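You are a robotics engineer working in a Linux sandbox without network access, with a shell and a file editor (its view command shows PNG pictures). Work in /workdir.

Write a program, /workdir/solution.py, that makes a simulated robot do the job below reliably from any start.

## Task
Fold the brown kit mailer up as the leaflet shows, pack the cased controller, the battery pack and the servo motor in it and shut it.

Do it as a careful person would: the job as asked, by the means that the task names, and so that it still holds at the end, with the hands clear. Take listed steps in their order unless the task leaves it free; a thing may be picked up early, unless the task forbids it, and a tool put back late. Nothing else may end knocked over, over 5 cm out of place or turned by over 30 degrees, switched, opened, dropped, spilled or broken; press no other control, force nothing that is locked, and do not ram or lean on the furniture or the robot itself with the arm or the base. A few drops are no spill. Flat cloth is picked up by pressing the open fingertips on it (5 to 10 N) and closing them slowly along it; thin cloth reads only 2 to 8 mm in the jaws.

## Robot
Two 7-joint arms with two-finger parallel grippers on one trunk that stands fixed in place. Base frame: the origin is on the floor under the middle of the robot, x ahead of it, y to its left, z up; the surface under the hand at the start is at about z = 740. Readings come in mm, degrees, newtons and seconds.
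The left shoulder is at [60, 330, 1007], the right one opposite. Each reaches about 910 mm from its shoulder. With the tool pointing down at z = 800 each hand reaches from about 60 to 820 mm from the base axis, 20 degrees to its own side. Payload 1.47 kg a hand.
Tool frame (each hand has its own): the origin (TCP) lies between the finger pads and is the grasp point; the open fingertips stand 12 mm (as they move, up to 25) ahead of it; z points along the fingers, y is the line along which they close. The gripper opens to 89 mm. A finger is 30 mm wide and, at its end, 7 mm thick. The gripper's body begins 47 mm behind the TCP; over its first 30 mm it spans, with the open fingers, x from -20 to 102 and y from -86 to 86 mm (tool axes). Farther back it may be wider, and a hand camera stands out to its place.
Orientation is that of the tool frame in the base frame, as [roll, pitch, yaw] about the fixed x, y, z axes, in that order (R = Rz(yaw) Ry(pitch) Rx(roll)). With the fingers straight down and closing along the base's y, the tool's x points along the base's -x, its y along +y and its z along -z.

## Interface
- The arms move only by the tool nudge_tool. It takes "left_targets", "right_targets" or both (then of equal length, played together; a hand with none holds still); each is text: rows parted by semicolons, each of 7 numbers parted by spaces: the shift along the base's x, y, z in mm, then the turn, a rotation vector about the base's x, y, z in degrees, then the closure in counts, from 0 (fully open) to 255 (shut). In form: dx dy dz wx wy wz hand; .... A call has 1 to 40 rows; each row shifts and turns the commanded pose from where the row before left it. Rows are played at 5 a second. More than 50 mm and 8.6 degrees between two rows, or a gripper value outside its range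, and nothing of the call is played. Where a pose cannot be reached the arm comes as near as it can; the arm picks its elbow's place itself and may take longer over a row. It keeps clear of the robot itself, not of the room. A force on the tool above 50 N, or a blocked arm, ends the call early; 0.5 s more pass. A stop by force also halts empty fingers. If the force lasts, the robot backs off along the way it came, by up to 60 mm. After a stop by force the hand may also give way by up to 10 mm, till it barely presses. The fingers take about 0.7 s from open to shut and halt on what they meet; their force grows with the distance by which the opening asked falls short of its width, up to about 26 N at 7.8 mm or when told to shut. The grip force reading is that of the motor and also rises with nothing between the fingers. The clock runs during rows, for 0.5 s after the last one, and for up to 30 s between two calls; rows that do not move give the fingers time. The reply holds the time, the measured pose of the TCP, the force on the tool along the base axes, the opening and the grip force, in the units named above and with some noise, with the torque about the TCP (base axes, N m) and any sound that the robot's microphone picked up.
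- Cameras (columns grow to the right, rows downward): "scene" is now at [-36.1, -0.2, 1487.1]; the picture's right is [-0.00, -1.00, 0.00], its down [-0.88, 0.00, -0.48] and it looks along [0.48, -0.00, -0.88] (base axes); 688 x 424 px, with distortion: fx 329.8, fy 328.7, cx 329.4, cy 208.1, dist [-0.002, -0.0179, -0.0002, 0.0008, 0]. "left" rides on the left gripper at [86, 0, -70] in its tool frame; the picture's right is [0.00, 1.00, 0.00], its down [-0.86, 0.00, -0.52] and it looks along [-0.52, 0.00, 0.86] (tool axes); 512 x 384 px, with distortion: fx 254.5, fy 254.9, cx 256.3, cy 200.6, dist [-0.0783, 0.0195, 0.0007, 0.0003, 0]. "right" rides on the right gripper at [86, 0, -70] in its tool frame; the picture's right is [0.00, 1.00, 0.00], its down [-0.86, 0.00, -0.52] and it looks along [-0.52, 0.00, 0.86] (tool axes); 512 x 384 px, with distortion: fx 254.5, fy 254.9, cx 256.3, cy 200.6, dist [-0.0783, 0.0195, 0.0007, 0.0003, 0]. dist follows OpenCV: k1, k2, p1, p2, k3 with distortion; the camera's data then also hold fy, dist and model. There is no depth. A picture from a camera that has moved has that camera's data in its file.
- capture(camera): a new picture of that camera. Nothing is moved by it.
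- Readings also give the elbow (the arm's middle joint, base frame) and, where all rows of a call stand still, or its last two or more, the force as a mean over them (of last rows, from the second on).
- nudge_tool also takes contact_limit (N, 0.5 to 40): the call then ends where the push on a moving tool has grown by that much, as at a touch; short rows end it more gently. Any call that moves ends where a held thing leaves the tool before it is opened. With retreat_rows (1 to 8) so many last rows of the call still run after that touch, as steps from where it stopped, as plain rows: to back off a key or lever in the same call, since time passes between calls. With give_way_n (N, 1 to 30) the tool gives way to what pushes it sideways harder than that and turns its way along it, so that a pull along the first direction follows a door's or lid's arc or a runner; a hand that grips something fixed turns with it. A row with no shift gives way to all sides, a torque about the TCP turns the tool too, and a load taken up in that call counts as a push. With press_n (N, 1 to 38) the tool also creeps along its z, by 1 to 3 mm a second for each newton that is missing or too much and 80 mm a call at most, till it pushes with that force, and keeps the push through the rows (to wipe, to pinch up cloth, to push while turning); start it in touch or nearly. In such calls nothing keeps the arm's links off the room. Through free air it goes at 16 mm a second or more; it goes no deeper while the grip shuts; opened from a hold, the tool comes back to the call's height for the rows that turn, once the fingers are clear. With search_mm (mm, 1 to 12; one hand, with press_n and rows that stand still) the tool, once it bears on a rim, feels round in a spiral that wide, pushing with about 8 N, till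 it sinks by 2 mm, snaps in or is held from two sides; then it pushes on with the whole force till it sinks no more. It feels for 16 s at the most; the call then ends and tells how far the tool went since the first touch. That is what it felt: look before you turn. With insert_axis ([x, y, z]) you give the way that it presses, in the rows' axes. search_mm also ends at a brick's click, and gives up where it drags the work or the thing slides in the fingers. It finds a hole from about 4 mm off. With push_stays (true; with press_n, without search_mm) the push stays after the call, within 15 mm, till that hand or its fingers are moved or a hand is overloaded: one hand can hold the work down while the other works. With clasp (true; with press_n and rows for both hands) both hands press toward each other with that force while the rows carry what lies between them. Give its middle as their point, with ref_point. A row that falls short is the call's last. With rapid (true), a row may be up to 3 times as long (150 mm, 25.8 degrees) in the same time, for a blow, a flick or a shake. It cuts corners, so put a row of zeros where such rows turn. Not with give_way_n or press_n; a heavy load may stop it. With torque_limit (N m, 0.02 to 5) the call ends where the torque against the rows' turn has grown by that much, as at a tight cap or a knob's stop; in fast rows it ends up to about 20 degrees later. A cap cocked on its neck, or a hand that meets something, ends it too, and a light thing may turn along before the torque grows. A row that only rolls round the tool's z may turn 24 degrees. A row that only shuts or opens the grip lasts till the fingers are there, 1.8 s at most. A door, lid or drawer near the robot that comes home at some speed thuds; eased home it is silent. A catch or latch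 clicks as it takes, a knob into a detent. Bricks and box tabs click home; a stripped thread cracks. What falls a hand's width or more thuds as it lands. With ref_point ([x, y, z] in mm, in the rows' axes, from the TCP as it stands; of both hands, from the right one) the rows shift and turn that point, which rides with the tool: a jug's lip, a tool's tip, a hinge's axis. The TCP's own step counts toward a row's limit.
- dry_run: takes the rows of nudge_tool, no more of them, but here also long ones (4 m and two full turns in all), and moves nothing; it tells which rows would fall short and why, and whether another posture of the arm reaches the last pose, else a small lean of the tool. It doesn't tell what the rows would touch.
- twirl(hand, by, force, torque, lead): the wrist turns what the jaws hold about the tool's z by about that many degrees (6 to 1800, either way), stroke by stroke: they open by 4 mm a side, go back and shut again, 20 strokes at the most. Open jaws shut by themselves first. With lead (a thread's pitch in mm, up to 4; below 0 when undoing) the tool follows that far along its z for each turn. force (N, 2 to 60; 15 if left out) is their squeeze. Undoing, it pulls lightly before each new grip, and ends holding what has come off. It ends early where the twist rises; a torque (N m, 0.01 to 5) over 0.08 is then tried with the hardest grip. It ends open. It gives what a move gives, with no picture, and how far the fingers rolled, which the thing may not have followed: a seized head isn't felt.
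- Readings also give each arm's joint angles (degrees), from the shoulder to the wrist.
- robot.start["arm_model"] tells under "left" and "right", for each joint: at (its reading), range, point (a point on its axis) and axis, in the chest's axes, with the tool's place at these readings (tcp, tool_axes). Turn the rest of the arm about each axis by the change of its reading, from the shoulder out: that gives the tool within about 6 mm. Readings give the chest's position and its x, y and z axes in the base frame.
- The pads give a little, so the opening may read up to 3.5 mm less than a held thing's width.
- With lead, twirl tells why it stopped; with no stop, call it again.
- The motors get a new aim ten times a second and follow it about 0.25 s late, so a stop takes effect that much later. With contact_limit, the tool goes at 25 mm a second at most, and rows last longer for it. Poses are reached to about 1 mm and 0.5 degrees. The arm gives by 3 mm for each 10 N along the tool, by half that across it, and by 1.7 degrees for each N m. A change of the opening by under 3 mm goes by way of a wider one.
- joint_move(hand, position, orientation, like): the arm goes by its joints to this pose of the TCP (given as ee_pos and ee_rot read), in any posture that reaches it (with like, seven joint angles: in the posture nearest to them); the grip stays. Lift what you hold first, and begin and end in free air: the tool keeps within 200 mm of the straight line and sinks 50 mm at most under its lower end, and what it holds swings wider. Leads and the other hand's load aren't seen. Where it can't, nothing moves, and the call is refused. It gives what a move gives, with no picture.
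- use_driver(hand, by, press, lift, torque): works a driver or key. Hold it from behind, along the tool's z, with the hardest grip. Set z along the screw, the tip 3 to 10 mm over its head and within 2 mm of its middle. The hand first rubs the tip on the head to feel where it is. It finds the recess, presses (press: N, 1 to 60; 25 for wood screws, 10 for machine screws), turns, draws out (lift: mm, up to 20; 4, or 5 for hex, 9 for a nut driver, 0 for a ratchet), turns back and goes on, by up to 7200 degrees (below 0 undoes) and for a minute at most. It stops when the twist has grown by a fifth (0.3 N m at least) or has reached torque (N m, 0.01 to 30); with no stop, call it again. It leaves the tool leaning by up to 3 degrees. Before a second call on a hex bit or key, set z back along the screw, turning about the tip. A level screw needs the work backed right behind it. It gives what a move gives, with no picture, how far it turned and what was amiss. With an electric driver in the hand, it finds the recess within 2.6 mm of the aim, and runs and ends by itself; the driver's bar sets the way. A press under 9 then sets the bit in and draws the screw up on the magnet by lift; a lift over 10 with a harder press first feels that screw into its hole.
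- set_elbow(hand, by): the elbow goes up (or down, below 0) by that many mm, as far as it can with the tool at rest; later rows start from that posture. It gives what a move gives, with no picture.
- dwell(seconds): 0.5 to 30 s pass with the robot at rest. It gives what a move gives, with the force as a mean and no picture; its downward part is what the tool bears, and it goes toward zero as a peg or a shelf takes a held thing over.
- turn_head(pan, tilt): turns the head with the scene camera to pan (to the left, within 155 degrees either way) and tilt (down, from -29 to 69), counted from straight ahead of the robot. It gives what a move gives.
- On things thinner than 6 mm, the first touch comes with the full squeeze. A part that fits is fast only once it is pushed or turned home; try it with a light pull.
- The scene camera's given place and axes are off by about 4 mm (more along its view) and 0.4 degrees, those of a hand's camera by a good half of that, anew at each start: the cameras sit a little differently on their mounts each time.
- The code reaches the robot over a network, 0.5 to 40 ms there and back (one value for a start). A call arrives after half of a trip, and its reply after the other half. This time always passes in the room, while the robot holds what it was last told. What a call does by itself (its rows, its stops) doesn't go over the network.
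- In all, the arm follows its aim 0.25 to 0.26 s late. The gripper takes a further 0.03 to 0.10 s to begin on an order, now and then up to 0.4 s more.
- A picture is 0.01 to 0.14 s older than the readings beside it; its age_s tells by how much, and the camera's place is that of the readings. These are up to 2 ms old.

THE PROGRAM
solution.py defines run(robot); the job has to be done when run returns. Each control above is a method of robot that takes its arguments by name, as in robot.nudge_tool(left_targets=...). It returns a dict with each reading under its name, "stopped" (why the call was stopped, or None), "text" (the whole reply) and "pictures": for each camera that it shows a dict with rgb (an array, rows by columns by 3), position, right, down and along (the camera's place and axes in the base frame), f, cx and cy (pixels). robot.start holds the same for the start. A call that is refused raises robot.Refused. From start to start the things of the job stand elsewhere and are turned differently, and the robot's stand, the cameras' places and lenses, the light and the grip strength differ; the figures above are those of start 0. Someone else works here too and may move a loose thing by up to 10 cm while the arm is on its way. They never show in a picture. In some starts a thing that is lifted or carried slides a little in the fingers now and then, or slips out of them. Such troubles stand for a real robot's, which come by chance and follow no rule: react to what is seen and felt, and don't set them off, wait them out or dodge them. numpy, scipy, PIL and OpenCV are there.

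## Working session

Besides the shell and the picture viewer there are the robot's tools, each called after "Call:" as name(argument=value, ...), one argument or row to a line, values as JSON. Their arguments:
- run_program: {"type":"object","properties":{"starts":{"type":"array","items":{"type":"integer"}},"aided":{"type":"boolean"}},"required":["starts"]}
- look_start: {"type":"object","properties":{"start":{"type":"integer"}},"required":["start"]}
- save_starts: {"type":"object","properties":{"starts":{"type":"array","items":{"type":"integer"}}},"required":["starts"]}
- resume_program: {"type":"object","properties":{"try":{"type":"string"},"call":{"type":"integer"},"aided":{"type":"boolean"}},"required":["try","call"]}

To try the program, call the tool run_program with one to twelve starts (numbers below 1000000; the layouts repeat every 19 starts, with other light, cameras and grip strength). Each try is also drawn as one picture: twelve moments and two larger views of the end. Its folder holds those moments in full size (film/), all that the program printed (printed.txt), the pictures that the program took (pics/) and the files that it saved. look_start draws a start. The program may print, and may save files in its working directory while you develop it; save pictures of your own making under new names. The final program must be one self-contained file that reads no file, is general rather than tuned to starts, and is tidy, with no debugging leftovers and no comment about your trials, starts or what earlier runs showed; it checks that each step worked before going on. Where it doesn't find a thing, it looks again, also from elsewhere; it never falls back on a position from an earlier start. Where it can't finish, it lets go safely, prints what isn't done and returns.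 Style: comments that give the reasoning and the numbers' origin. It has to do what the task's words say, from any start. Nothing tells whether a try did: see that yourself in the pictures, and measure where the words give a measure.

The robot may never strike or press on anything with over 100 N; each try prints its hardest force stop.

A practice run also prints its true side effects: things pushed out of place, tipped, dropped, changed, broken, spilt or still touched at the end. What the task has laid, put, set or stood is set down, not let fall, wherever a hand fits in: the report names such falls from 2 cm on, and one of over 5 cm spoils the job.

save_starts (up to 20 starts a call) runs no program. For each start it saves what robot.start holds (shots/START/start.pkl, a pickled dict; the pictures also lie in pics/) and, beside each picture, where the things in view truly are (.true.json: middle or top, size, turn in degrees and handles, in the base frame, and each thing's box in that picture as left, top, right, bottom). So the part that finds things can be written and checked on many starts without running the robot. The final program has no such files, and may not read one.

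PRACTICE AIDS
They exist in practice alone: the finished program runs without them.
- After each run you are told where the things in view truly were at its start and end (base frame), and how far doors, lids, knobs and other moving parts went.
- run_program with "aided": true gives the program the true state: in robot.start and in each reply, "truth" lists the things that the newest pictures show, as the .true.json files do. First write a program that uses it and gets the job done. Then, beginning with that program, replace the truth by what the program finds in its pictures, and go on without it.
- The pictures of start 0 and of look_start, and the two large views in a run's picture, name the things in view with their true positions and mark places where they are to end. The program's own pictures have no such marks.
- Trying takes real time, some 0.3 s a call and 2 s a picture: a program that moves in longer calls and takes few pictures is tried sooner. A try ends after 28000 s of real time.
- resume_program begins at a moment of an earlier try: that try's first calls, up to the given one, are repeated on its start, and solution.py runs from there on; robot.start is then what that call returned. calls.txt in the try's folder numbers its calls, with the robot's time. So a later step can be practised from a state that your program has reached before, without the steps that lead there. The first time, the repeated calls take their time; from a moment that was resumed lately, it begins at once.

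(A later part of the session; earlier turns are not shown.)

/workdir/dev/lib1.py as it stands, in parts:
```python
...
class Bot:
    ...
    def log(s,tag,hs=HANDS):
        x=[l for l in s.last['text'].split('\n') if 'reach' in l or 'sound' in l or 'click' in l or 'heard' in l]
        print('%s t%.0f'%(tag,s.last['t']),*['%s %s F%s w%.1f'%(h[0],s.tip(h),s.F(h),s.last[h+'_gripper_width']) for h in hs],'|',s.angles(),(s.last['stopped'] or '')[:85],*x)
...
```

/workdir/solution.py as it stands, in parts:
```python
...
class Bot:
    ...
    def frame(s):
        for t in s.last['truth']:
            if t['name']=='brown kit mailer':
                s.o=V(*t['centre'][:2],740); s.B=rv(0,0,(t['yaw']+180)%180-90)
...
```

```bash
cd /workdir
cat > dev/core.py <<'EOF'
import cv2
import numpy as np
from scipy.spatial.transform import Rotation

LEFT, RIGHT = 1, -1
NAME = {LEFT: "left", RIGHT: "right"}
CARD = 2.9


def vec(*values):
    return np.array(values, float)


def sin(degrees):
    return np.sin(np.radians(degrees))


def cos(degrees):
    return np.cos(np.radians(degrees))


def turn(x=0.0, y=0.0, z=0.0):
    """Matrix of a rotation vector given in degrees."""
    return Rotation.from_rotvec([x, y, z], degrees=True).as_matrix()


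def pose(x, y, z, cam, lean=(0, 0), gap=0, side=LEFT):
    """A hand's pose: the point between its fingertips, the azimuth on which its camera
    stands out, the lean of its body toward +x and +y, and the opening.
    With side=RIGHT the pose is mirrored in the plane y = 0."""
    return vec(x, side * y, z, side * cam, lean[0], side * lean[1], gap)


def shifted(p, x=0.0, y=0.0, z=0.0, gap=None):
    q = p + vec(x, y, z, 0, 0, 0, 0)
    if gap is not None:
        q[6] = gap
    return q


def attitude(p):
    return turn(-p[5], p[4]) @ turn(z=p[3]) @ np.diag([1.0, -1.0, -1.0])


def tip_ahead(gap):
    """The fingers ride on 55 mm links: their tips are 12 mm (open) to 24.5 mm ahead of the TCP."""
    return np.sqrt(55.0 ** 2 - (gap / 2 - 9.0) ** 2) - 29.9


class Frame:
    """A level frame on the table, given in the robot's base frame."""

    def __init__(self, x, y, z, yaw):
        self.origin, self.yaw, self.axes = vec(x, y, z), yaw, turn(z=yaw)

    def to_base(self, p):
        return np.r_[self.origin + self.axes @ p[:3], p[3] + self.yaw, self.axes[:2, :2] @ p[4:6], p[6]]

    def from_base(self, p):
        return np.r_[(p[:3] - self.origin) @ self.axes, p[3] - self.yaw, p[4:6] @ self.axes[:2, :2], p[6]]


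class Trouble(Exception):
    """A step did not work."""


class Arms:
    """Moves the fingertips along paths given in self.frame."""

    def __init__(self, robot):
        self.robot, self.reading = robot, robot.start
        self.frame = Frame(0, 0, 740, 0)
        self.aim = {}
        for hand in NAME:
            self.aim[hand] = self._measured(hand, min(self.opening(hand), 89))

    def opening(self, hand):
        return self.reading[NAME[hand] + "_gripper_width"]

    def _base_force(self, hand):
        name = NAME[hand]
        return np.array(self.reading.get(name + "_mean force", self.reading[name + "_ft_force"]))

    def force(self, hand):
        return self._base_force(hand) @ self.frame.axes

    @staticmethod
    def _unwrapped(hand, p):
        # The last joint cannot pass the azimuth at which the camera points back along the
        # forearm, some 145 degrees to the hand's own side, so azimuths are counted from there.
        p[3] = hand * ((hand * p[3] - 145) % 360 + 145)
        return p

    def _measured(self, hand, gap, unloaded=True):
        axes = Rotation.from_euler("xyz", self.reading[NAME[hand] + "_ee_rot"], degrees=True).as_matrix()
        tip = self.reading[NAME[hand] + "_ee_pos"] + axes[:, 2] * tip_ahead(gap)
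        if unloaded:
            # The arm gives 0.3 mm/N along the tool and half that across it.
            tip = tip - axes @ (self._base_force(hand) @ axes * vec(0.15, 0.15, 0.3))
        up = -axes[:, 2]
        level = max(np.hypot(up[0], up[1]), 1e-9)
        lean = up[:2] / level * np.degrees(np.arctan2(level, up[2]))
        cam = turn(lean[1], -lean[0]) @ axes[:, 0]
        return self._unwrapped(hand, np.r_[tip, np.degrees(np.arctan2(cam[1], cam[0])), lean, gap])

    def at(self, hand):
        """The pose that the hand was last told to take."""
        return self.frame.from_base(self.aim[hand])

    def tip(self, hand):
        """Where the fingertips really are."""
        return self.frame.from_base(self._measured(hand, self.opening(hand), unloaded=False))[:3]

    def _rows(self, paths, step):
        rows = {hand: [] for hand in paths}
        for i in range(max(map(len, paths.values()))):
            legs = {hand: (self.aim[hand], self._unwrapped(hand, self.frame.to_base(path[min(i, len(path) - 1)])))
                    for hand, path in paths.items()}
            count = max(max(np.linalg.norm(b[:3] - a[:3]) / step, np.linalg.norm(b[3:6] - a[3:6]) / 7.5)
                        for a, b in legs.values())
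            for hand, (a, b) in legs.items():
                way = np.linspace(a, b, max(int(np.ceil(count - 1e-6)), 1) + 1)
                for p, q in zip(way, way[1:]):
                    before, after = attitude(p), attitude(q)
                    shift = q[:3] - after[:, 2] * tip_ahead(q[6]) - p[:3] + before[:, 2] * tip_ahead(p[6])
                    spin = Rotation.from_matrix(after @ before.T).as_rotvec(degrees=True)
                    rows[hand].append([*shift, *spin, round(255 * (1 - q[6] / 89))])
                self.aim[hand] = b
        return rows

    def move_both(self, paths, step=28, rest=0, **options):
        """Plays a path (a pose or a list of poses) for each hand, at most `step` mm a row,
        then `rest` still rows. Returns whether a contact_limit ended it."""
        rows = self._rows({hand: np.atleast_2d(path) for hand, path in paths.items()}, step)
        for own in rows.values():
            own += [[0] * 6 + own[-1][6:]] * rest
        for first in range(0, len(own), 40):
            targets = {NAME[hand] + "_targets": ";".join("%.3f %.3f %.3f %.3f %.3f %.3f %d" % tuple(row)
                                                         for row in own[first:first + 40])
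                       for hand, own in rows.items()}
            self.reading = self.robot.nudge_tool(**targets, **options)
            stopped, short = self.reading["stopped"], "out of reach" in self.reading["text"]
            if stopped or short or "press_n" in options:
                for hand, own in rows.items():
                    gap = 89 * (1 - own[first:first + 40][-1][6] / 255)
                    now = self._measured(hand, gap)
                    self.aim[hand] = now if stopped or short else np.r_[now[:3], self.aim[hand][3:]]
            if short or (stopped and "contact_limit" not in options):
                raise Trouble(stopped or "a pose is out of reach")
            if stopped:
                return True
        return False

    def move(self, hand, path, step=28, rest=0, **options):
        return self.move_both({hand: path}, step, rest, **options)

    def press(self, hand, newtons, along=(0, 0, -1), path=None, step=28, rest=6):
        """Pushes with a set force, standing still or along a short path."""
        axis = self.frame.axes @ along / np.linalg.norm(along)
        self.move(hand, self.at(hand) if path is None else path, step, rest,
                  press_n=newtons, insert_axis=axis.tolist())
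EOF
cat > dev/harness.py <<'EOF'
import builtins, traceback
np.set_printoptions(precision=1,suppress=True,linewidth=200)
_LOG=open('log.txt','w')
def print(*a,**k): builtins.print(*a,**k,file=_LOG,flush=True)
SH={'front wall':'F','back wall':'B','lid':'lid','tuck flap':'tk','left front ear':'lfe','right front ear':'rfe','left back ear':'lbe','right back ear':'rbe','left outer wall':'lo','left wall top':'lt','left inner wall':'li','right outer wall':'ro','right wall top':'rt','right inner wall':'ri','left lid wing':'lw','right lid wing':'rw'}
_prev={}
def angles(r,full=False):
    T={t['name']:t for t in r.get('truth',[])}; o=[]
    for k,v in SH.items():
        t=T.get('brown kit mailer '+k)
        if t and (abs(t['now']-_prev.get(v,0))>.7 or full): o.append('%s=%.0f'%(v,t['now'])); _prev[v]=t['now']
    m=T.get('brown kit mailer')
    if m:
        s='box(%d %d %d y%.0f t%s)'%(*m['centre'],m['yaw']+90,m['tilt'])
        if s!=_prev.get('box') or full: o.append(s)
        _prev['box']=s
    return ' '.join(o)
def f3(v,n=0): return '('+' '.join('%.*f'%(n,x) for x in v)+')'
_mb=Arms.move_both
def _move_both(s,paths,*a,**k):
    try: return _mb(s,paths,*a,**k)
    finally:
        fr=[f for f in traceback.extract_stack()[:-1] if f.name not in('move','press','move_both')][-1]
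        r=s.reading
        x=[l[:200] for l in r['text'].split('\n') if any(w in l for w in('reach','sound','click','heard','thud'))]
        print('%d t%.0f %s'%(s.robot.n,r['t'],fr.name[:10]),*['%s%s F%s'%(NAME[h][0],f3(s.tip(h)),f3(s.force(h),1))+(' w%.1f'%s.opening(h) if abs(s.opening(h)-s.aim[h][6])>1 else '') for h in paths],angles(r),(r['stopped'] or '')[:70],*x)
Arms.move_both=_move_both
class Counted:
    def __init__(s,r,n): s.r=r; s.n=n; s.start=r.start; s.Refused=r.Refused
    def __getattr__(s,k):
        def f(**kw): s.n+=1; return getattr(s.r,k)(**kw)
        return f
def snap(a,*cams):
    for c in cams or ('scene',): r=a.robot.capture(camera=c); print('%d snap'%a.robot.n,c,angles(r,True))
    return r
def locate(a,new=True):
    r=snap(a) if new else a.reading
    T={t['name']:t for t in r['truth']}; m=T['brown kit mailer']
    a.frame=Frame(*m['centre'][:2],740,(m['yaw']+180)%180-90)
    return T
def trace(a,hand,path,step=28,rest=2,**k):
    for p in path: a.move(hand,p,step,rest,**k)
EOF
cat > dev/mk.sh <<'EOF'
#!/bin/bash
# usage: mk.sh first_call_number "python statements" [extra file]
cd /workdir; cat dev/core.py dev/stages.py dev/harness.py $3 > solution.py
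cat >> solution.py <<E2
def run(robot):
    a=Arms(Counted(robot,$1))
    try:
        $2
    except Exception: print(traceback.format_exc()[-500:]); snap(a)
E2
EOF
chmod +x dev/mk.sh
cat > dev/stages.py <<'EOF'


HALF_X, HALF_Y, WALL = 56.5, 103.3, 64.5


def home(side, cam):
    return pose(-20, 270, 200, cam, side=side)


def rise(a, hand, z):
    p = a.at(hand)
    if p[2] < z:
        a.move(hand, shifted(p, z=z - p[2]))


def hold_down(a, hand, p, newtons=20, above=90):
    """p: pose with z = 0"""
    axes = attitude(p)
    z = CARD + 15 * abs(axes[2, 0]) + (p[6] / 2 + 7) * abs(axes[2, 1])
    a.move(hand, [shifted(p, z=above), shifted(p, z=z + 12), shifted(p, z=z + 2)], rest=1)
    a.press(hand, newtons, axes[:, 2] + vec(0, 0, -1), rest=8)


def catch_edge(a, hand, p, inward):
    """p: pose (z = 0) in which the outer finger's pad touches the edge"""
    p = shifted(p, *(-3 * inward))
    a.move(hand, [shifted(p, z=60), shifted(p, z=15), shifted(p, z=5)], rest=1)
    a.press(hand, 2, rest=6)
    a.press(hand, 2, path=shifted(a.at(hand), *(6 * inward)), step=1, rest=2)


def front_wall(a, s):
    """s: the hand that holds"""
    h = -s
    y = 26 * h
    a.move_both({s: pose(85, 120, 220, 0, (22, 0), 70, s), h: pose(-91, 160, 220, -90, (-4, 0), 60, h)})
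    hold_down(a, s, pose(88, y, 0, 0, (22, 0), 70), 22)

    def pad(x, z):
        return pose(x + 30, abs(y), z + 2.1, -90, (-4, 0), 60, h)
    catch_edge(a, h, pad(-121, -2.1), vec(1, 0, 0))
    p = a.at(h)
    for arc in ([0, 0, 0, 0, .2, .4, .8, 1.5, 2.5, 4, 7, 10, 13, 16], [20, 24, 28, 32], [36, 40, 44]):
        a.press(h, 8, turn(y=0.6 * arc[0]) @ vec(1, 0, 0),
                [shifted(p, 177.5 * (1 - cos(t)), 0, 177.5 * sin(t)) for t in arc], step=5, rest=2)
        p = shifted(a.at(h), -177.5 * (1 - cos(arc[-1])), 0, -177.5 * sin(arc[-1]))
    a.move(h, a.at(h), rest=20)
    trace(a, h, [pad(-72, 100), pad(-72, 80), pad(-68, 60)], step=4)

    def on_wall(t, r):
        return pad(-HALF_X - r * cos(t) - 1.5 * sin(t), 1.5 + r * sin(t) - 1.5 * cos(t))
    locate(a, False)
    trace(a, h, [on_wall(90, 56), on_wall(105, 54), on_wall(120, 52), on_wall(135, 50), on_wall(142, 49)], step=5)
    a.press(h, 14, vec(0.45, 0, -0.9), rest=39)
    a.move(h, [on_wall(t, 52) for t in (135, 120, 105, 90, 75)] + [pad(-85, 55), pad(-85, 110)], step=8)


def back_wall(a, s):
    """s: the hand that lifts"""
    h = -s
    a.move(s, shifted(a.at(s), 25, 0, 60), step=10)
    a.move(s, [pose(130, 60, 160, 0, (22, 0), 0, s), pose(230, 200, 160, -75, (0, 0), 0, s)])
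    locate(a, False)
    hold_down(a, h, pose(-5, 20, 0, 0, (-8, 0), 85, h), above=110)
    locate(a, False)

    def behind(t, r, y, lean):
        return pose(HALF_X + r * cos(t) + 9 * sin(t), y, 1.5 + r * sin(t) - 12 * cos(t), -75, lean, 0, s)
    a.move(s, [pose(245, 170, 100, -75, (-10, 45), 0, s), pose(245, 130, 20, -75, (-10, 45), 0, s)])
    snap(a)
EOF
dev/mk.sh 0 "locate(a,False); front_wall(a,LEFT); snap(a); a.move(LEFT,shifted(a.at(LEFT),25,0,100),step=10); snap(a,'left','right','scene')"
```

```text
(no output)
```

Call:
run_program(
  starts=[7],
  aided=true,
)

```text
start 7: the program ran to its end; ended at 13 s after 5 calls; force stops 0; side effects: kit box back is still touched; picture: runs/023_start7/film.png
truly, at the start (base frame, mm): brown kit mailer middle [438.0, 65.0, 741.0], turned -101.0 degrees; cased controller middle [336.0, -272.0, 749.0], turned -2.0 degrees; brown kit mailer inside top [442.0, 65.0, 743.0], turned -101.0 degrees; battery pack middle [576.0, 412.0, 748.0], turned -126.0 degrees; servo motor middle [629.0, 313.0, 750.0], turned -18.0 degrees; brown kit mailer right wall top middle [406.0, -103.0, 741.0], turned to 0.0 degrees (shut 90.0, open 0.0); brown kit mailer right inner wall middle [400.0, -138.0, 741.0], turned to 0.0 degrees (shut 90.0, open 0.0); brown kit mailer right outer wall middle [413.0, -68.0, 741.0], turned to -0.0 degrees (shut 90.0, open 0.0); brown kit mailer right back ear middle [501.0, -74.0, 741.0], turned to 0.0 degrees (shut 90.0, open 0.0); brown kit mailer right front ear middle [329.0, -41.0, 741.0], turned to -0.0 degrees (shut 90.0, open 0.0); brown kit mailer right lid wing middle [590.0, -82.0, 741.0], turned to 0.0 degrees (shut 90.0, open 0.0); brown kit mailer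 left inner wall middle [477.0, 269.0, 741.0], turned to 0.0 degrees (shut 90.0, open 0.0); brown kit mailer left wall top middle [471.0, 234.0, 741.0], turned to 0.0 degrees (shut 90.0, open 0.0); brown kit mailer back wall middle [526.0, 49.0, 741.0], turned to -0.0 degrees (shut 90.0, open 0.0); brown kit mailer left outer wall middle [464.0, 199.0, 741.0], turned to -0.0 degrees (shut 90.0, open 0.0); brown kit mailer left front ear middle [376.0, 205.0, 741.0], turned to -0.0 degrees (shut 90.0, open 0.0)
truly, at the end (base frame, mm): brown kit mailer middle [439.0, 65.0, 742.0], turned -101.0 degrees; cased controller middle [336.0, -272.0, 749.0], turned -2.0 degrees; brown kit mailer inside top [442.0, 64.0, 743.0], turned -101.0 degrees; battery pack middle [576.0, 412.0, 748.0], turned -126.0 degrees; servo motor middle [629.0, 313.0, 750.0], turned -18.0 degrees; brown kit mailer back wall middle [526.0, 49.0, 741.0], turned to 0.0 degrees (shut 90.0, open 0.0); brown kit mailer lid middle [612.0, 32.0, 741.0], turned to 0.1 degrees (shut 90.0, open 0.0); brown kit mailer right back ear middle [501.0, -74.0, 742.0], turned to 0.1 degrees (shut 90.0, open 0.0); brown kit mailer right lid wing middle [590.0, -82.0, 742.0], turned to 0.1 degrees (shut 90.0, open 0.0); brown kit mailer right outer wall middle [413.0, -68.0, 742.0], turned to 0.0 degrees (shut 90.0, open 0.0); brown kit mailer left back ear middle [548.0, 172.0, 742.0], turned to 0.1 degrees (shut 90.0, open 0.0); brown kit mailer right front ear middle [329.0, -41.0, 742.0], turned to -0.0 degrees (shut 90.0, open 0.0); brown kit mailer left lid wing middle [634.0, 146.0, 742.0], turned to 0.1 degrees (shut 90.0, open 0.0); brown kit mailer tuck flap middle [694.0, 17.0, 742.0], turned to -0.0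 degrees (shut 90.0, open 0.0); brown kit mailer right wall top middle [406.0, -104.0, 742.0], turned to -0.0 degrees (shut 90.0, open 0.0); brown kit mailer front wall middle [351.0, 82.0, 742.0], turned to -0.0 degrees (shut 90.0, open 0.0)
truly, parts that move: brown kit mailer right wall top turns from 90 (shut) to 0 (open) degrees: 0 at the start, 0 to 0 on the way, -0 at the end; brown kit mailer right inner wall turns from 90 (shut) to 0 (open) degrees: 0 at the start, 0 to 0 on the way, 0 at the end; brown kit mailer right outer wall turns from 90 (shut) to 0 (open) degrees: -0 at the start, -0 to -0 on the way, 0 at the end; brown kit mailer right back ear turns from 90 (shut) to 0 (open) degrees: 0 at the start, 0 to 0.1 on the way, 0.1 at the end; brown kit mailer right front ear turns from 90 (shut) to 0 (open) degrees: -0 at the start, -0 to -0 on the way, -0 at the end; brown kit mailer right lid wing turns from 90 (shut) to 0 (open) degrees: 0 at the start, 0 to 0.1 on the way, 0.1 at the end; brown kit mailer left inner wall turns from 90 (shut) to 0 (open) degrees: 0 at the start, 0 to 0 on the way, 0 at the end; brown kit mailer left wall top turns from 90 (shut) to 0 (open) degrees: 0 at the start, 0 to 0 on the way, 0 at the end
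```

```bash
cd /workdir && cat runs/023*/log.txt
```

```text
1 t6 front_wall l(86 119 221) F(-1.0 0.3 0.0) r(-90 -160 219) F(-0.3 0.0 -0.2) box(438 65 741 y-11 t0) 
2 t9 hold_down l(88 -28 10) F(-0.6 -0.9 0.6)  
3 t12 hold_down l(88 -28 8) F(-5.8 2.3 19.7) w72.4 box(439 65 742 y-11 t0) 
4 t13 catch_edge r(-94 -88 136) F(-0.4 -0.6 -0.1)   right hand out of reach, approached as far as the arm can: row 5 (row 5: the arm would meet the other arm; short by 18.0 mm and 0.0 degrees)
~~~^^^^^^^^^^^^^^^^^^^^^^^^^^^^^^^^^^^^^^^^^^^^^^^^^^^^^^^^^^^^^^^^^^^^^
  File "solution.py", line 155, in move
    return self.move_both({hand: path}, step, rest, **options)
           ~~~~~~~~~~~~~~^^^^^^^^^^^^^^^^^^^^^^^^^^^^^^^^^^^^^
  File "solution.py", line 252, in _move_both
    try: return _mb(s,paths,*a,**k)
                ~~~^^^^^^^^^^^^^^^^
  File "solution.py", line 149, in move_both
    raise Trouble(stopped or "a pose is out of reach")
<run_path>.Trouble: a pose is out of reach

5 snap scene F=-0 B=0 lid=0 tk=-0 rfe=-0 lbe=0 rbe=0 ro=0 rt=-0 lw=0 rw=0 box(439 65 742 y-11 t0)
```

```bash
cd /workdir && ls runs/023*/film | head -20
```

```text
00_0s.png
01_0s.png
02_6s.png
03_6s.png
04_6s.png
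05_11s.png
06_11s.png
07_13s.png
08_13s.png
09_13s.png
10_13s.png
11_13s.png
```

View /workdir/runs/023_start7/film.png

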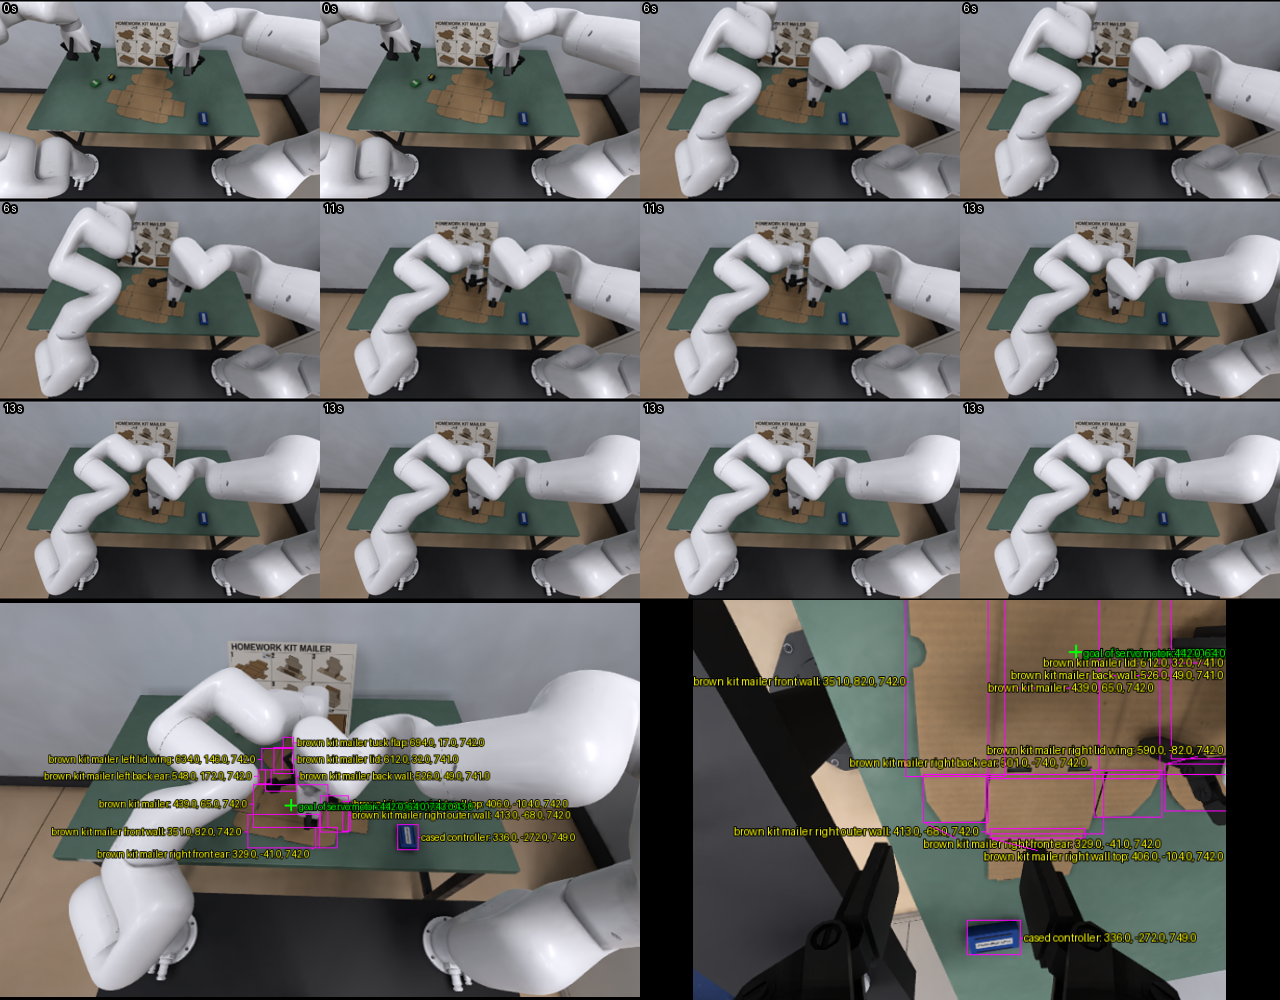

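```bash
cd /workdir && cat > dev/kin.py <<'EOF'
import numpy as np,pickle
from scipy.spatial.transform import Rotation as Rot
np.set_printoptions(precision=1,suppress=True,linewidth=200)
M=pickle.load(open('/workdir/shots/1/start.pkl','rb'))['arm_model']
CH=np.array([0,0,1007.])
def fk(h,q):
    m=M[h]; R=np.eye(3); t=np.zeros(3); P=[];A=[]
    for i in range(7):
        p=np.array(m['point'][i]); a=np.array(m['axis'][i]); P.append(R@p+t+CH); A.append(R@a)
        r=Rot.from_rotvec(a*np.radians(q[i]-m['at'][i])).as_matrix()
        t=t+R@(p-r@p); R=R@r
    return R@m['tcp']+t+CH, R@np.array(m['tool_axes']).T, np.array(P), np.array(A)
def ik(h,q,p,R,j3=None,n=60):
    q=np.array(q,float); rg=np.array(M[h]['range'])
    for _ in range(n):
        t,r,P,A=fk(h,q)
        e=np.r_[(p-t)/300,Rot.from_matrix(R@r.T).as_rotvec()]
        J=np.r_[np.cross(A,t-P).T/300,A.T]
        if j3 is not None: J=np.r_[J,[[0,0,1,0,0,0,0]]]; e=np.r_[e,np.radians(j3-q[2])]
        if np.abs(e).max()<1e-4: break
        d=J.T@np.linalg.solve(J@J.T+1e-4*np.eye(len(e)),e); d*=min(1,.3/np.abs(d).max())
        q=q+np.degrees(d); q[:6]=np.clip(q[:6],rg[:6,0],rg[:6,1])
    return q,np.abs(e).max()
EOF
python3 - <<'EOF'
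import sys; sys.path.insert(0,'dev')
from kin import *
for s in range(19):
    st=pickle.load(open(f'shots/{s}/start.pkl','rb'))
    o=[]
    for h in('left','right'):
        q=st[h+'_joint angles']; t,r,P,A=fk(h,q)
        o+= [np.round(q).astype(int),np.round(st[h+'_ee_pos']).astype(int),'%.0f'%np.linalg.norm(t-st[h+'_ee_pos'])]
    print(s,*o)
EOF
```

```text
0 [  46  -34  -25  126  -14   86 -154] [ 377  268 1082] 0 [  27   -2    5  106    0   76 -148] [ 456  -77 1050] 0
1 [  39  -17  -15  124   -5   73 -154] [ 425  184 1029] 0 [  82  -27  -50  122  -21   77 -140] [ 426 -180 1028] 1
2 [-45 -31  35 129  18  77 162] [ 414  337 1031] 0 [  21   13   18   87   -4   81 -141] [ 496   -6 1054] 1
3 [ 127  -40  -92  103  -41   78 -135] [554 187 974] 0 [  64  -31  -38  127  -19   79 -145] [ 403 -227 1039] 1
4 [  61  -20  -21  118   -7   80 -138] [ 376  109 1070] 1 [ -65   30   91  107  -32   76 -145] [ 541 -232  994] 1
5 [  85  -34  -50  121  -25   83 -136] [ 418  199 1048] 0 [  26   -2    6  114    0   68 -148] [456 -82 996] 1
6 [   8   -1    4  114    0   67 -168] [520 230 991] 0 [  95  -31  -61  116  -28   81 -138] [ 456 -198 1039] 1
7 [  72  -24  -60  114  -21   80 -162] [ 486  328 1048] 0 [  33   -6   -3  116    0   70 -151] [ 449 -113 1014] 1
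8 [  39  -17  -15  121   -5   76 -154] [ 425  184 1047] 0 [  80  -32  -47  121  -23   83 -139] [ 416 -203 1056] 1
9 [  64  -15  -40  110  -10   82 -153] [ 459  196 1079] 1 [  82  -30  -47  117  -21   85 -139] [ 421 -193 1074] 0
10 [  80  -52  -43  125  -32   96 -134] [ 373  274 1076] 1 [  30   -4    0  114    0   70 -149] [ 452  -97 1009] 1
11 [  35  -28  -17  128   -8   80 -158] [ 392  247 1056] 0 [  84  -25  -50  116  -19   82 -140] [ 431 -169 1064] 0
12 [  77  -15  -51  119  -12   71 -149] [ 462  179 1013] 0 [  86  -25  -63  119  -23   75 -148] [ 477 -240 1015] 0
13 [-70 -19  46 127  15  67 149] [444 462 984] 1 [  24    4   13  106   -1   70 -143] [ 462  -35 1004] 1
14 [  73  -23  -44  125  -16   73 -143] [ 426  181 1016] 1 [  66  -21  -38  124  -13   74 -146] [ 426 -180 1025] 0
15 [  35   -7    6  109    1   78 -139] [ 390   37 1065] 1 [  64  -31  -36  123  -18   83 -146] [ 402 -228 1065] 1
16 [  48  -11  -19  113   -4   78 -150] [ 440  143 1062] 0 [  82  -11  -68  118  -12   67 -161] [ 506 -251  985] 1
17 [  62  -44  -35  127  -24   92 -145] [ 365  284 1082] 0 [  62  -22  -22  118   -8   82 -138] [ 373 -119 1077] 0
18 [  37  -23  -16  125   -6   77 -156] [ 409  217 1049] 1 [  81  -29  -48  122  -22   79 -139] [ 422 -190 1037] 0
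```

```bash
cd /workdir && python3 - <<'EOF'
import sys; sys.path.insert(0,'dev')
from kin import *
for h,s in(('left',1),('right',-1)):
    print(ik(h,[0,0,0,110,0,80,0],np.array([420,s*300,1020.]),np.diag([1.,-1,-1]),0))
EOF
python3 - <<'EOF'
import re
s=open('/workdir/dev/harness.py').read()
s=s.replace("def f(**kw): s.n+=1; return getattr(s.r,k)(**kw)","""def f(**kw):
            s.n+=1; r=getattr(s.r,k)(**kw)
            if 'left_joint angles' in r: builtins.print(s.n,*r['left_joint angles'],*r['right_joint angles'],file=_J,flush=True)
            return r""").replace("_prev={}","_prev={}; _J=open('joints.txt','w')")
open('/workdir/dev/harness.py','w').write(s)
s=open('/workdir/dev/core.py').read()
s+='''
    def unwind(self, hand):
        """Brings an arm to its plain posture: elbow up and the last joint in mid range."""
        self.reading = self.robot.joint_move(hand=NAME[hand], position=[420, hand * 300, 1020],
                                             orientation=[180, 0, 0], like=[5, -20, 0, 128, 0, 72, 5])
        self.aim[hand] = self._measured(hand, self.aim[hand][6])
'''
open('/workdir/dev/core.py','w').write(s)
EOF
dev/mk.sh 0 "locate(a,False); a.unwind(LEFT); a.unwind(RIGHT); front_wall(a,RIGHT); snap(a); a.move(RIGHT,shifted(a.at(RIGHT),25,0,100),step=10); snap(a,'left','right','scene')"
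```

```text
(array([  4.8, -22.7,   0. , 130.5,   0. ,  72.2,   4.8]), np.float64(9.755921226997088e-06))
(array([  4.8, -22.7,   0. , 130.5,  -0. ,  72.2,   4.8]), np.float64(9.817400121884626e-06))
```

Call:
run_program(
  starts=[7],
  aided=true,
)

```text
start 7: the program ran to its end; ended at 67 s after 25 calls; force stops 0; side effects: none; picture: runs/024_start7/film.png
truly, at the start (base frame, mm): brown kit mailer middle [438.0, 65.0, 741.0], turned -101.0 degrees; cased controller middle [336.0, -272.0, 749.0], turned -2.0 degrees; brown kit mailer inside top [442.0, 65.0, 743.0], turned -101.0 degrees; battery pack middle [576.0, 412.0, 748.0], turned -126.0 degrees; servo motor middle [629.0, 313.0, 750.0], turned -18.0 degrees; brown kit mailer right wall top middle [406.0, -103.0, 741.0], turned to 0.0 degrees (shut 90.0, open 0.0); brown kit mailer right inner wall middle [400.0, -138.0, 741.0], turned to 0.0 degrees (shut 90.0, open 0.0); brown kit mailer right outer wall middle [413.0, -68.0, 741.0], turned to -0.0 degrees (shut 90.0, open 0.0); brown kit mailer right back ear middle [501.0, -74.0, 741.0], turned to 0.0 degrees (shut 90.0, open 0.0); brown kit mailer right front ear middle [329.0, -41.0, 741.0], turned to -0.0 degrees (shut 90.0, open 0.0); brown kit mailer right lid wing middle [590.0, -82.0, 741.0], turned to 0.0 degrees (shut 90.0, open 0.0); brown kit mailer left inner wall middle [477.0, 269.0, 741.0], turned to 0.0 degrees (shut 90.0, open 0.0); brown kit mailer left wall top middle [471.0, 234.0, 741.0], turned to 0.0 degrees (shut 90.0, open 0.0); brown kit mailer back wall middle [526.0, 49.0, 741.0], turned to -0.0 degrees (shut 90.0, open 0.0); brown kit mailer left outer wall middle [464.0, 199.0,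 741.0], turned to -0.0 degrees (shut 90.0, open 0.0); brown kit mailer left front ear middle [376.0, 205.0, 741.0], turned to -0.0 degrees (shut 90.0, open 0.0)
truly, at the end (base frame, mm): brown kit mailer middle [446.0, 64.0, 751.0], turned -101.0 degrees; cased controller middle [336.0, -272.0, 749.0], turned -2.0 degrees; brown kit mailer inside top [451.0, 63.0, 752.0], turned -101.0 degrees; battery pack middle [576.0, 412.0, 748.0], turned -126.0 degrees; servo motor middle [629.0, 313.0, 750.0], turned -18.0 degrees; brown kit mailer back wall middle [533.0, 48.0, 742.0], turned to 9.3 degrees (shut 90.0, open 0.0); brown kit mailer lid middle [619.0, 32.0, 742.0], turned to 0.2 degrees (shut 90.0, open 0.0); brown kit mailer front wall middle [366.0, 79.0, 780.0], turned to 27.9 degrees (shut 90.0, open 0.0); brown kit mailer left back ear middle [555.0, 171.0, 742.0], turned to 0.2 degrees (shut 90.0, open 0.0); brown kit mailer left lid wing middle [640.0, 146.0, 742.0], turned to 0.3 degrees (shut 90.0, open 0.0); brown kit mailer left front ear middle [390.0, 202.0, 779.0], turned to -0.2 degrees (shut 90.0, open 0.0); brown kit mailer left outer wall middle [471.0, 198.0, 751.0], turned to 1.0 degrees (shut 90.0, open 0.0); brown kit mailer right back ear middle [509.0, -75.0, 742.0], turned to 0.2 degrees (shut 90.0, open 0.0); brown kit mailer right lid wing middle [598.0, -82.0, 742.0], turned to 0.3 degrees (shut 90.0, open 0.0); brown kit mailer left wall top middle [478.0, 233.0, 752.0], turned to -0.0 degrees (shut 90.0, open 0.0); brown kit mailer tuck flap middle [702.0, 17.0, 742.0], turned to -0.0 degrees (shut 90.0, open 0.0)
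truly, parts that move: brown kit mailer right wall top turns from 90 (shut) to 0 (open) degrees: 0 at the start, 0 to 0 on the way, 0 at the end; brown kit mailer right inner wall turns from 90 (shut) to 0 (open) degrees: 0 at the start, 0 to 0 on the way, 0 at the end; brown kit mailer right outer wall turns from 90 (shut) to 0 (open) degrees: -0 at the start, -0 to 1 on the way, 1 at the end; brown kit mailer right back ear turns from 90 (shut) to 0 (open) degrees: 0 at the start, 0 to 0.2 on the way, 0.2 at the end; brown kit mailer right front ear turns from 90 (shut) to 0 (open) degrees: -0 at the start, -0.5 to -0 on the way, -0.5 at the end; brown kit mailer right lid wing turns from 90 (shut) to 0 (open) degrees: 0 at the start, 0 to 0.3 on the way, 0.3 at the end; brown kit mailer left inner wall turns from 90 (shut) to 0 (open) degrees: 0 at the start, 0 to 0 on the way, 0 at the end; brown kit mailer left wall top turns from 90 (shut) to 0 (open) degrees: 0 at the start, 0 to 0 on the way, -0 at the end
```

```bash
cd /workdir && cat runs/024*/log.txt; awk 'NR<=8 || NR%4==0' runs/024*/joints.txt
```

```text
3 t12 front_wall r(84 -121 219) F(1.3 0.2 0.1) l(-90 161 220) F(-0.2 0.2 0.8) box(438 65 741 y-11 t0) 
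4 t14 hold_down r(88 26 9) F(-0.7 0.9 0.9) box(439 65 741 y-11 t0) 
5 t17 hold_down r(88 27 8) F(-3.4 -4.5 19.7) w72.7 box(439 65 742 y-11 t0) 
6 t20 catch_edge l(-95 26 5) F(-0.2 -1.1 0.0)  
7 t22 catch_edge l(-95 26 2) F(0.2 0.2 1.5)  
8 t24 catch_edge l(-90 26 2) F(-2.9 0.8 3.1) box(439 66 741 y-11 t0) 
9 t28 front_wall l(-81 27 49) F(-6.7 0.8 0.0) w61.1 F=6 B=13 box(442 66 755 y-11 t13) 
10 t32 front_wall l(-61 27 96) F(-5.3 2.0 1.3) F=7 B=29 box(448 65 769 y-11 t29) 
11 t34 front_wall l(-37 27 126) F(-4.2 0.8 1.8) B=41 box(455 63 779 y-11 t41) 
12 t39 front_wall l(-37 27 126) F(-4.6 0.7 2.4)  
13 t41 trace l(-48 26 104) F(-15.9 2.3 10.6) w63.7 F=14 B=30 lo=4 box(453 63 770 y-11 t30) 
14 t43 trace l(-44 26 83) F(-6.7 0.8 3.8) w61.3 F=52 B=11 lo=2 box(447 64 752 y-11 t11) 
15 t45 trace l(-37 25 62) F(0.2 0.0 -0.4) F=28 B=9 lo=1 box(447 64 750 y-11 t9) 
16 t47 trace l(-27 26 60) F(0.1 -0.0 0.1)  
17 t48 trace l(-13 25 56) F(0.0 -0.1 -0.4)  
18 t50 trace l(-0 25 49) F(-0.1 0.1 0.2)  
19 t51 trace l(8 24 45) F(-9.5 -0.1 9.0) ro=1 
20 t53 trace l(11 22 43) F(-15.3 -0.0 13.9)  
21 t61 front_wall l(9 23 44) F(-12.0 -0.4 10.2)  
22 t65 front_wall l(-55 28 111) F(0.3 -0.3 0.2)  
23 snap scene F=28 B=9 lid=0 tk=-0 lfe=-0 lbe=0 rbe=0 lo=1 lt=-0 lw=0 rw=0 box(447 64 750 y-11 t9)
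24 t67 run r(80 24 13) F(1.0 0.5 0.7) box(446 64 751 y-11 t9) stopped in row 4 (right hand): the held thing left the tool; the comma
solution.py", line 155, in move
    return self.move_both({hand: path}, step, rest, **options)
           ~~~~~~~~~~~~~~^^^^^^^^^^^^^^^^^^^^^^^^^^^^^^^^^^^^^
  File "solution.py", line 258, in _move_both
    try: return _mb(s,paths,*a,**k)
                ~~~^^^^^^^^^^^^^^^^
  File "solution.py", line 149, in move_both
    raise Trouble(stopped or "a pose is out of reach")
<run_path>.Trouble: stopped in row 4 (right hand): the held thing left the tool; the commanded pose is now the measured one

25 snap scene F=28 B=9 lid=0 tk=-0 lfe=-0 lbe=0 rbe=0 lo=1 lt=-0 lw=0 rw=0 box(446 64 751 y-11 t9)
1 5.0 -22.7 -0.2 130.5 -0.2 72.1 4.8 32.6 -6.3 -3.4 116.0 -0.4 70.2 -150.6
2 5.1 -22.7 -0.2 130.5 -0.2 72.1 4.7 3.7 -22.9 0.9 130.7 0.5 72.0 4.5
3 27.0 -31.7 -9.6 144.3 -6.3 63.3 -79.5 14.7 23.7 12.3 83.8 8.2 90.5 36.7
4 27.0 -31.7 -9.6 144.3 -6.3 63.3 -79.5 27.4 58.7 12.6 61.5 5.3 75.9 44.5
5 27.0 -31.7 -9.6 144.3 -6.3 63.3 -79.5 27.9 58.7 12.3 61.8 5.0 75.2 45.1
6 34.2 3.9 3.3 154.0 -6.3 18.8 -57.4 27.9 58.7 12.3 61.8 5.0 75.2 45.1
7 34.1 4.5 3.3 154.0 -6.3 18.2 -57.5 27.9 58.7 12.3 61.9 5.0 75.2 45.1
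8 33.7 5.3 3.3 152.8 -5.9 18.9 -58.3 27.9 58.7 12.3 61.9 5.1 75.1 45.1
12 32.0 -5.9 2.3 138.5 -1.8 44.3 -65.2 27.9 58.9 12.2 61.4 5.0 75.2 45.1
16 31.0 5.0 2.2 139.1 -3.0 32.1 -65.2 27.6 58.8 12.2 61.5 5.0 74.8 44.5
20 30.9 11.8 1.1 135.0 -5.6 26.2 -64.4 26.6 60.4 12.9 59.3 6.1 76.8 43.6
```

```bash
cd /workdir && cat >> dev/kin.py <<'EOF'

def tip_ahead(g): return np.sqrt(55.0**2-(g/2-9.0)**2)-29.9
def spheres(h,q,gap):
    """rough sphere model: centre, radius, part"""
    t,R,P,A=fk(h,q); o=[]
    def seg(a,b,r,n,name):
        for u in np.linspace(0,1,n): o.append((a+(b-a)*u,r,name))
    f=A[4]*np.sign(A[4]@(P[4]-P[3]))
    seg(P[0]-[0,0,267],P[0],70,4,'base'); seg(P[1],P[2],65,5,'upper'); seg(P[3],P[4]-f*190,58,5,'elbow')
    seg(P[4]-f*190,P[4],45,8,'fore'); seg(P[4]-A[5]*25,P[4]+A[5]*25,45,3,'wr5')
    z=R[:,2]; seg(P[6]-z*115,P[6],43,6,'wr6'); seg(P[6],t-z*100,42,3,'body')
    for y in(-25,0,25): o.append((t+R@[0,y,-68],24,'palm'))
    for s in(-1,1):
        ta=tip_ahead(gap); o.append((t+R@[0,s*(gap/2+21),ta-61],15,'knuckle')); o.append((t+R@[0,s*(gap/2+8),ta-42],12,'finger')); o.append((t+R@[0,s*(gap/2+2),ta-12],12,'finger'))
    o.append((t+R@[84,0,-72],28,'cam')); o.append((t+R@[50,0,-90],15,'cam'))
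    return np.array([x[0] for x in o]),np.array([x[1] for x in o],float),[x[2] for x in o]
def clearance(ql,qr,gl,gr):
    a,ra,na=spheres('left',ql,gl); b,rb,nb=spheres('right',qr,gr)
    D=np.linalg.norm(a[:,None]-b[None],axis=2)-ra[:,None]-rb[None]
    i,j=np.unravel_index(D.argmin(),D.shape); return D[i,j],na[i],nb[j]
class Fake:
    Refused=Exception
    def __init__(s,n):
        st=pickle.load(open(f'/workdir/shots/{n}/start.pkl','rb'))
        s.q={h:np.array(st[h+'_joint angles'],float) for h in M}; s.g={h:89 for h in M}
        s.T={h:fk(h,s.q[h])[:2] for h in M}; s.start=s.read(); s.log=[]; s.tag=''
    def read(s):
        r=dict(t=0,stopped=None,text='')
        for h in M: r.update({h+'_ee_pos':s.T[h][0],h+'_ee_rot':Rot.from_matrix(s.T[h][1]).as_euler('xyz',degrees=True),h+'_ft_force':[0,0,0],h+'_gripper_width':s.g[h],h+'_joint angles':s.q[h],h+'_finger_force':0})
        return r
    def joint_move(s,hand,position,orientation,like):
        s.T[hand]=(np.array(position,float),Rot.from_euler('xyz',orientation,degrees=True).as_matrix()); s.q[hand]=ik(hand,like,*s.T[hand])[0]; return s.read()
    def dwell(s,seconds): return s.read()
    def nudge_tool(s,**k):
        rows={h:np.array([r.split() for r in k[h+'_targets'].split(';')],float) for h in M if h+'_targets' in k}
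        n=len(next(iter(rows.values()))); acc=0
        for i in range(n):
            for h,r in rows.items():
                assert np.linalg.norm(r[i,:3])<=50 and (np.linalg.norm(r[i,3:6])<=8.6 or abs(r[i,3:6]@s.T[h][1][:,2])>.999*np.linalg.norm(r[i,3:6])),r[i]
                s.T[h]=(s.T[h][0]+r[i,:3],Rot.from_rotvec(r[i,3:6],degrees=True).as_matrix()@s.T[h][1]); s.g[h]=89*(1-r[i,6]/255)
                acc+=np.linalg.norm(r[i,:3])+2*np.linalg.norm(r[i,3:6])
            if acc<35 and (i<n-1 or acc==0): continue
            acc=0; e=0
            for h in rows:
                s.q[h],e1=ik(h,s.q[h],*s.T[h],n=12); e=max(e,e1)
            s.log.append((s.tag,e,*clearance(s.q['left'],s.q['right'],s.g['left'],s.g['right']),s.q['left'].copy(),s.q['right'].copy()))
        return s.read()
import json,glob
def truth(n):
    T={}
    for f in glob.glob(f'/workdir/shots/{n}/pics/*.true.json'):
        d=json.load(open(f)); d=d if isinstance(d,list) else d.get('things',d)
        for t in d: T[t['name']]=t
    return T
EOF
python3 - <<'EOF'
import sys; sys.path.insert(0,'/workdir/dev')
from kin import *
exec(open('/workdir/dev/core.py').read())
f=Fake(7); a=Arms(f); a.frame=Frame(438,65,740,-11); s=1;h=-1
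a.move_both({s: pose(85, 120, 220, 0, (22, 0), 70, s), h: pose(-91, 160, 220, -90, (-4, 0), 60, h)})
a.move(s,[pose(88,-26,90,0,(22,0),70),pose(88,-26,8,0,(22,0),70)])
a.move(h,pose(-94,88,136,-90,(-4,0),60,h)); print(f.log[-1])
J=np.loadtxt('/workdir/runs/024_start7/joints.txt')
for j in J[2::2]: print(j[0],clearance(j[1:8],j[8:15],60,70))
f=Fake(7); a=Arms(f); a.frame=Frame(438,65,740,-11); s=-1;h=1; a.unwind(1); a.unwind(-1)
a.move_both({s: pose(85, 120, 220, 0, (22, 0), 70, s), h: pose(-91, 160, 220, -90, (-4, 0), 60, h)})
a.move(s,[pose(88,26,90,0,(22,0),70),pose(88,26,8,0,(22,0),70)]);a.move(h,pose(-95,26,5,-90,(-4,0),60,h)); print(f.log[-1])
EOF
```

```text
('', np.float64(3.485994189607785e-08), np.float64(-52.38553695133889), 'elbow', 'wr6', array([ 64.3,  63.8, -55.4,  75.2,  50.7,  89.5,  -5.6]), array([ 27.2,  -5.4,  24.7, 135.2,  -1.8,  47.9, -26. ]))
3.0 (np.float64(207.63305274457804), 'cam', 'knuckle')
5.0 (np.float64(160.39316650672606), 'cam', 'wr5')
7.0 (np.float64(126.05549310178995), 'knuckle', 'finger')
9.0 (np.float64(110.09989151521953), 'knuckle', 'body')
11.0 (np.float64(82.93287378506369), 'body', 'wr5')
13.0 (np.float64(86.99441668028248), 'knuckle', 'body')
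15.0 (np.float64(70.36117194794363), 'knuckle', 'body')
17.0 (np.float64(36.2820969832878), 'knuckle', 'body')
19.0 (np.float64(21.300256967837015), 'knuckle', 'body')
21.0 (np.float64(21.408900957770342), 'knuckle', 'body')
24.0 (np.float64(86.28772016068464), 'knuckle', 'body')
('', np.float64(2.627302943074383e-07), np.float64(127.08695701111085), 'knuckle', 'finger', array([ 35.2,   3.8,   2.2, 154.1,  -6.1,  18.6, -57.8]), array([27.7, 58.6, 12.3, 61.8,  5.5, 75.6, 44.4]))
```

```bash
cd /workdir && sed -i "s|    o.append((t+R@\[84,0,-72\],28,'cam'))|    o.append((t+R@[-46,0,-100],17,'plug')); o.append((t+R@[-46,0,-125],17,'plug'))\n&|" dev/kin.py && python3 - <<'EOF'
s=open('/workdir/dev/stages.py').read()
s=s[:s.index('def front_wall')]+'''def let_go(a, hand, z=60):
    p = a.at(hand)
    a.move(hand, [shifted(p, z=2, gap=min(p[6] + 8, 89)), shifted(p, *(-z * attitude(p)[:, 2]), gap=min(p[6] + 8, 89))], step=12)


def front_wall(a, s):
    """s: the hand that holds"""
    h = -s
    a.move_both({s: pose(60, 120, 220, 0, (22, 0), 70, s), h: pose(-91, 160, 220, -90, (-4, 0), 30, h)})
    hold_down(a, s, pose(56, 20 * h, 0, 0, (22, 0), 70), 22)

    def pad(x, z):
        return pose(x + 15, 26, z + 1.0, -90, (-4, 0), 30, h)
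    catch_edge(a, h, pad(-121, -1.0), vec(1, 0, 0))
    p = a.at(h)
    for arc in ([0, 0, 0, 0, .2, .4, .8, 1.5, 2.5, 4, 7, 10, 13, 16], [20, 24, 28, 32], [35], [38], [41]):
        a.press(h, 8, turn(y=0.6 * arc[0]) @ vec(1, 0, 0),
                [shifted(p, 177.5 * (1 - cos(t)), 0, 177.5 * sin(t)) for t in arc], step=5, rest=2)
        p = shifted(a.at(h), -177.5 * (1 - cos(arc[-1])), 0, -177.5 * sin(arc[-1]))
    p = a.at(h)
    trace(a, h, [shifted(p, 5, 0, 3), shifted(p, 10, 0, 4), shifted(p, 15, 0, 3), shifted(p, 20, 0, 0)], step=3, rest=4)
    a.move(h, [shifted(p, 0, 0, -30), pad(-110, 60), pad(-135, 60)], step=8, rest=2)
    a.move(h, [pose(-135, 26, 60, -90, side=h), pose(-135, 26, 20, -90, side=h)], step=15)

    def on_wall(t, r):
        return pose(-HALF_X - r * cos(t) - 1.5 * sin(t) - 7, 26, 1.5 + r * sin(t) - 1.5 * cos(t), -90, side=h)
    trace(a, h, [pose(-115, 26, 25, -90, side=h), pose(-100, 26, 40, -90, side=h), pose(-85, 26, 48, -90, side=h), on_wall(90, 52), on_wall(105, 52), on_wall(120, 51), on_wall(135, 49), on_wall(142, 47)], step=5)
    a.press(h, 14, vec(0.45, 0, -0.9), rest=39)
    a.move(h, [on_wall(t, 50) for t in (135, 120, 105, 90, 75)] + [pose(-95, 26, 55, -90, side=h), pose(-95, 26, 120, -90, side=h)], step=8)
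'''
open('/workdir/dev/stages.py','w').write(s)
EOF
dev/mk.sh 2 "locate(a,False); front_wall(a,RIGHT); let_go(a,RIGHT,100); snap(a,'left','right','scene')"
```

```text
(no output)
```

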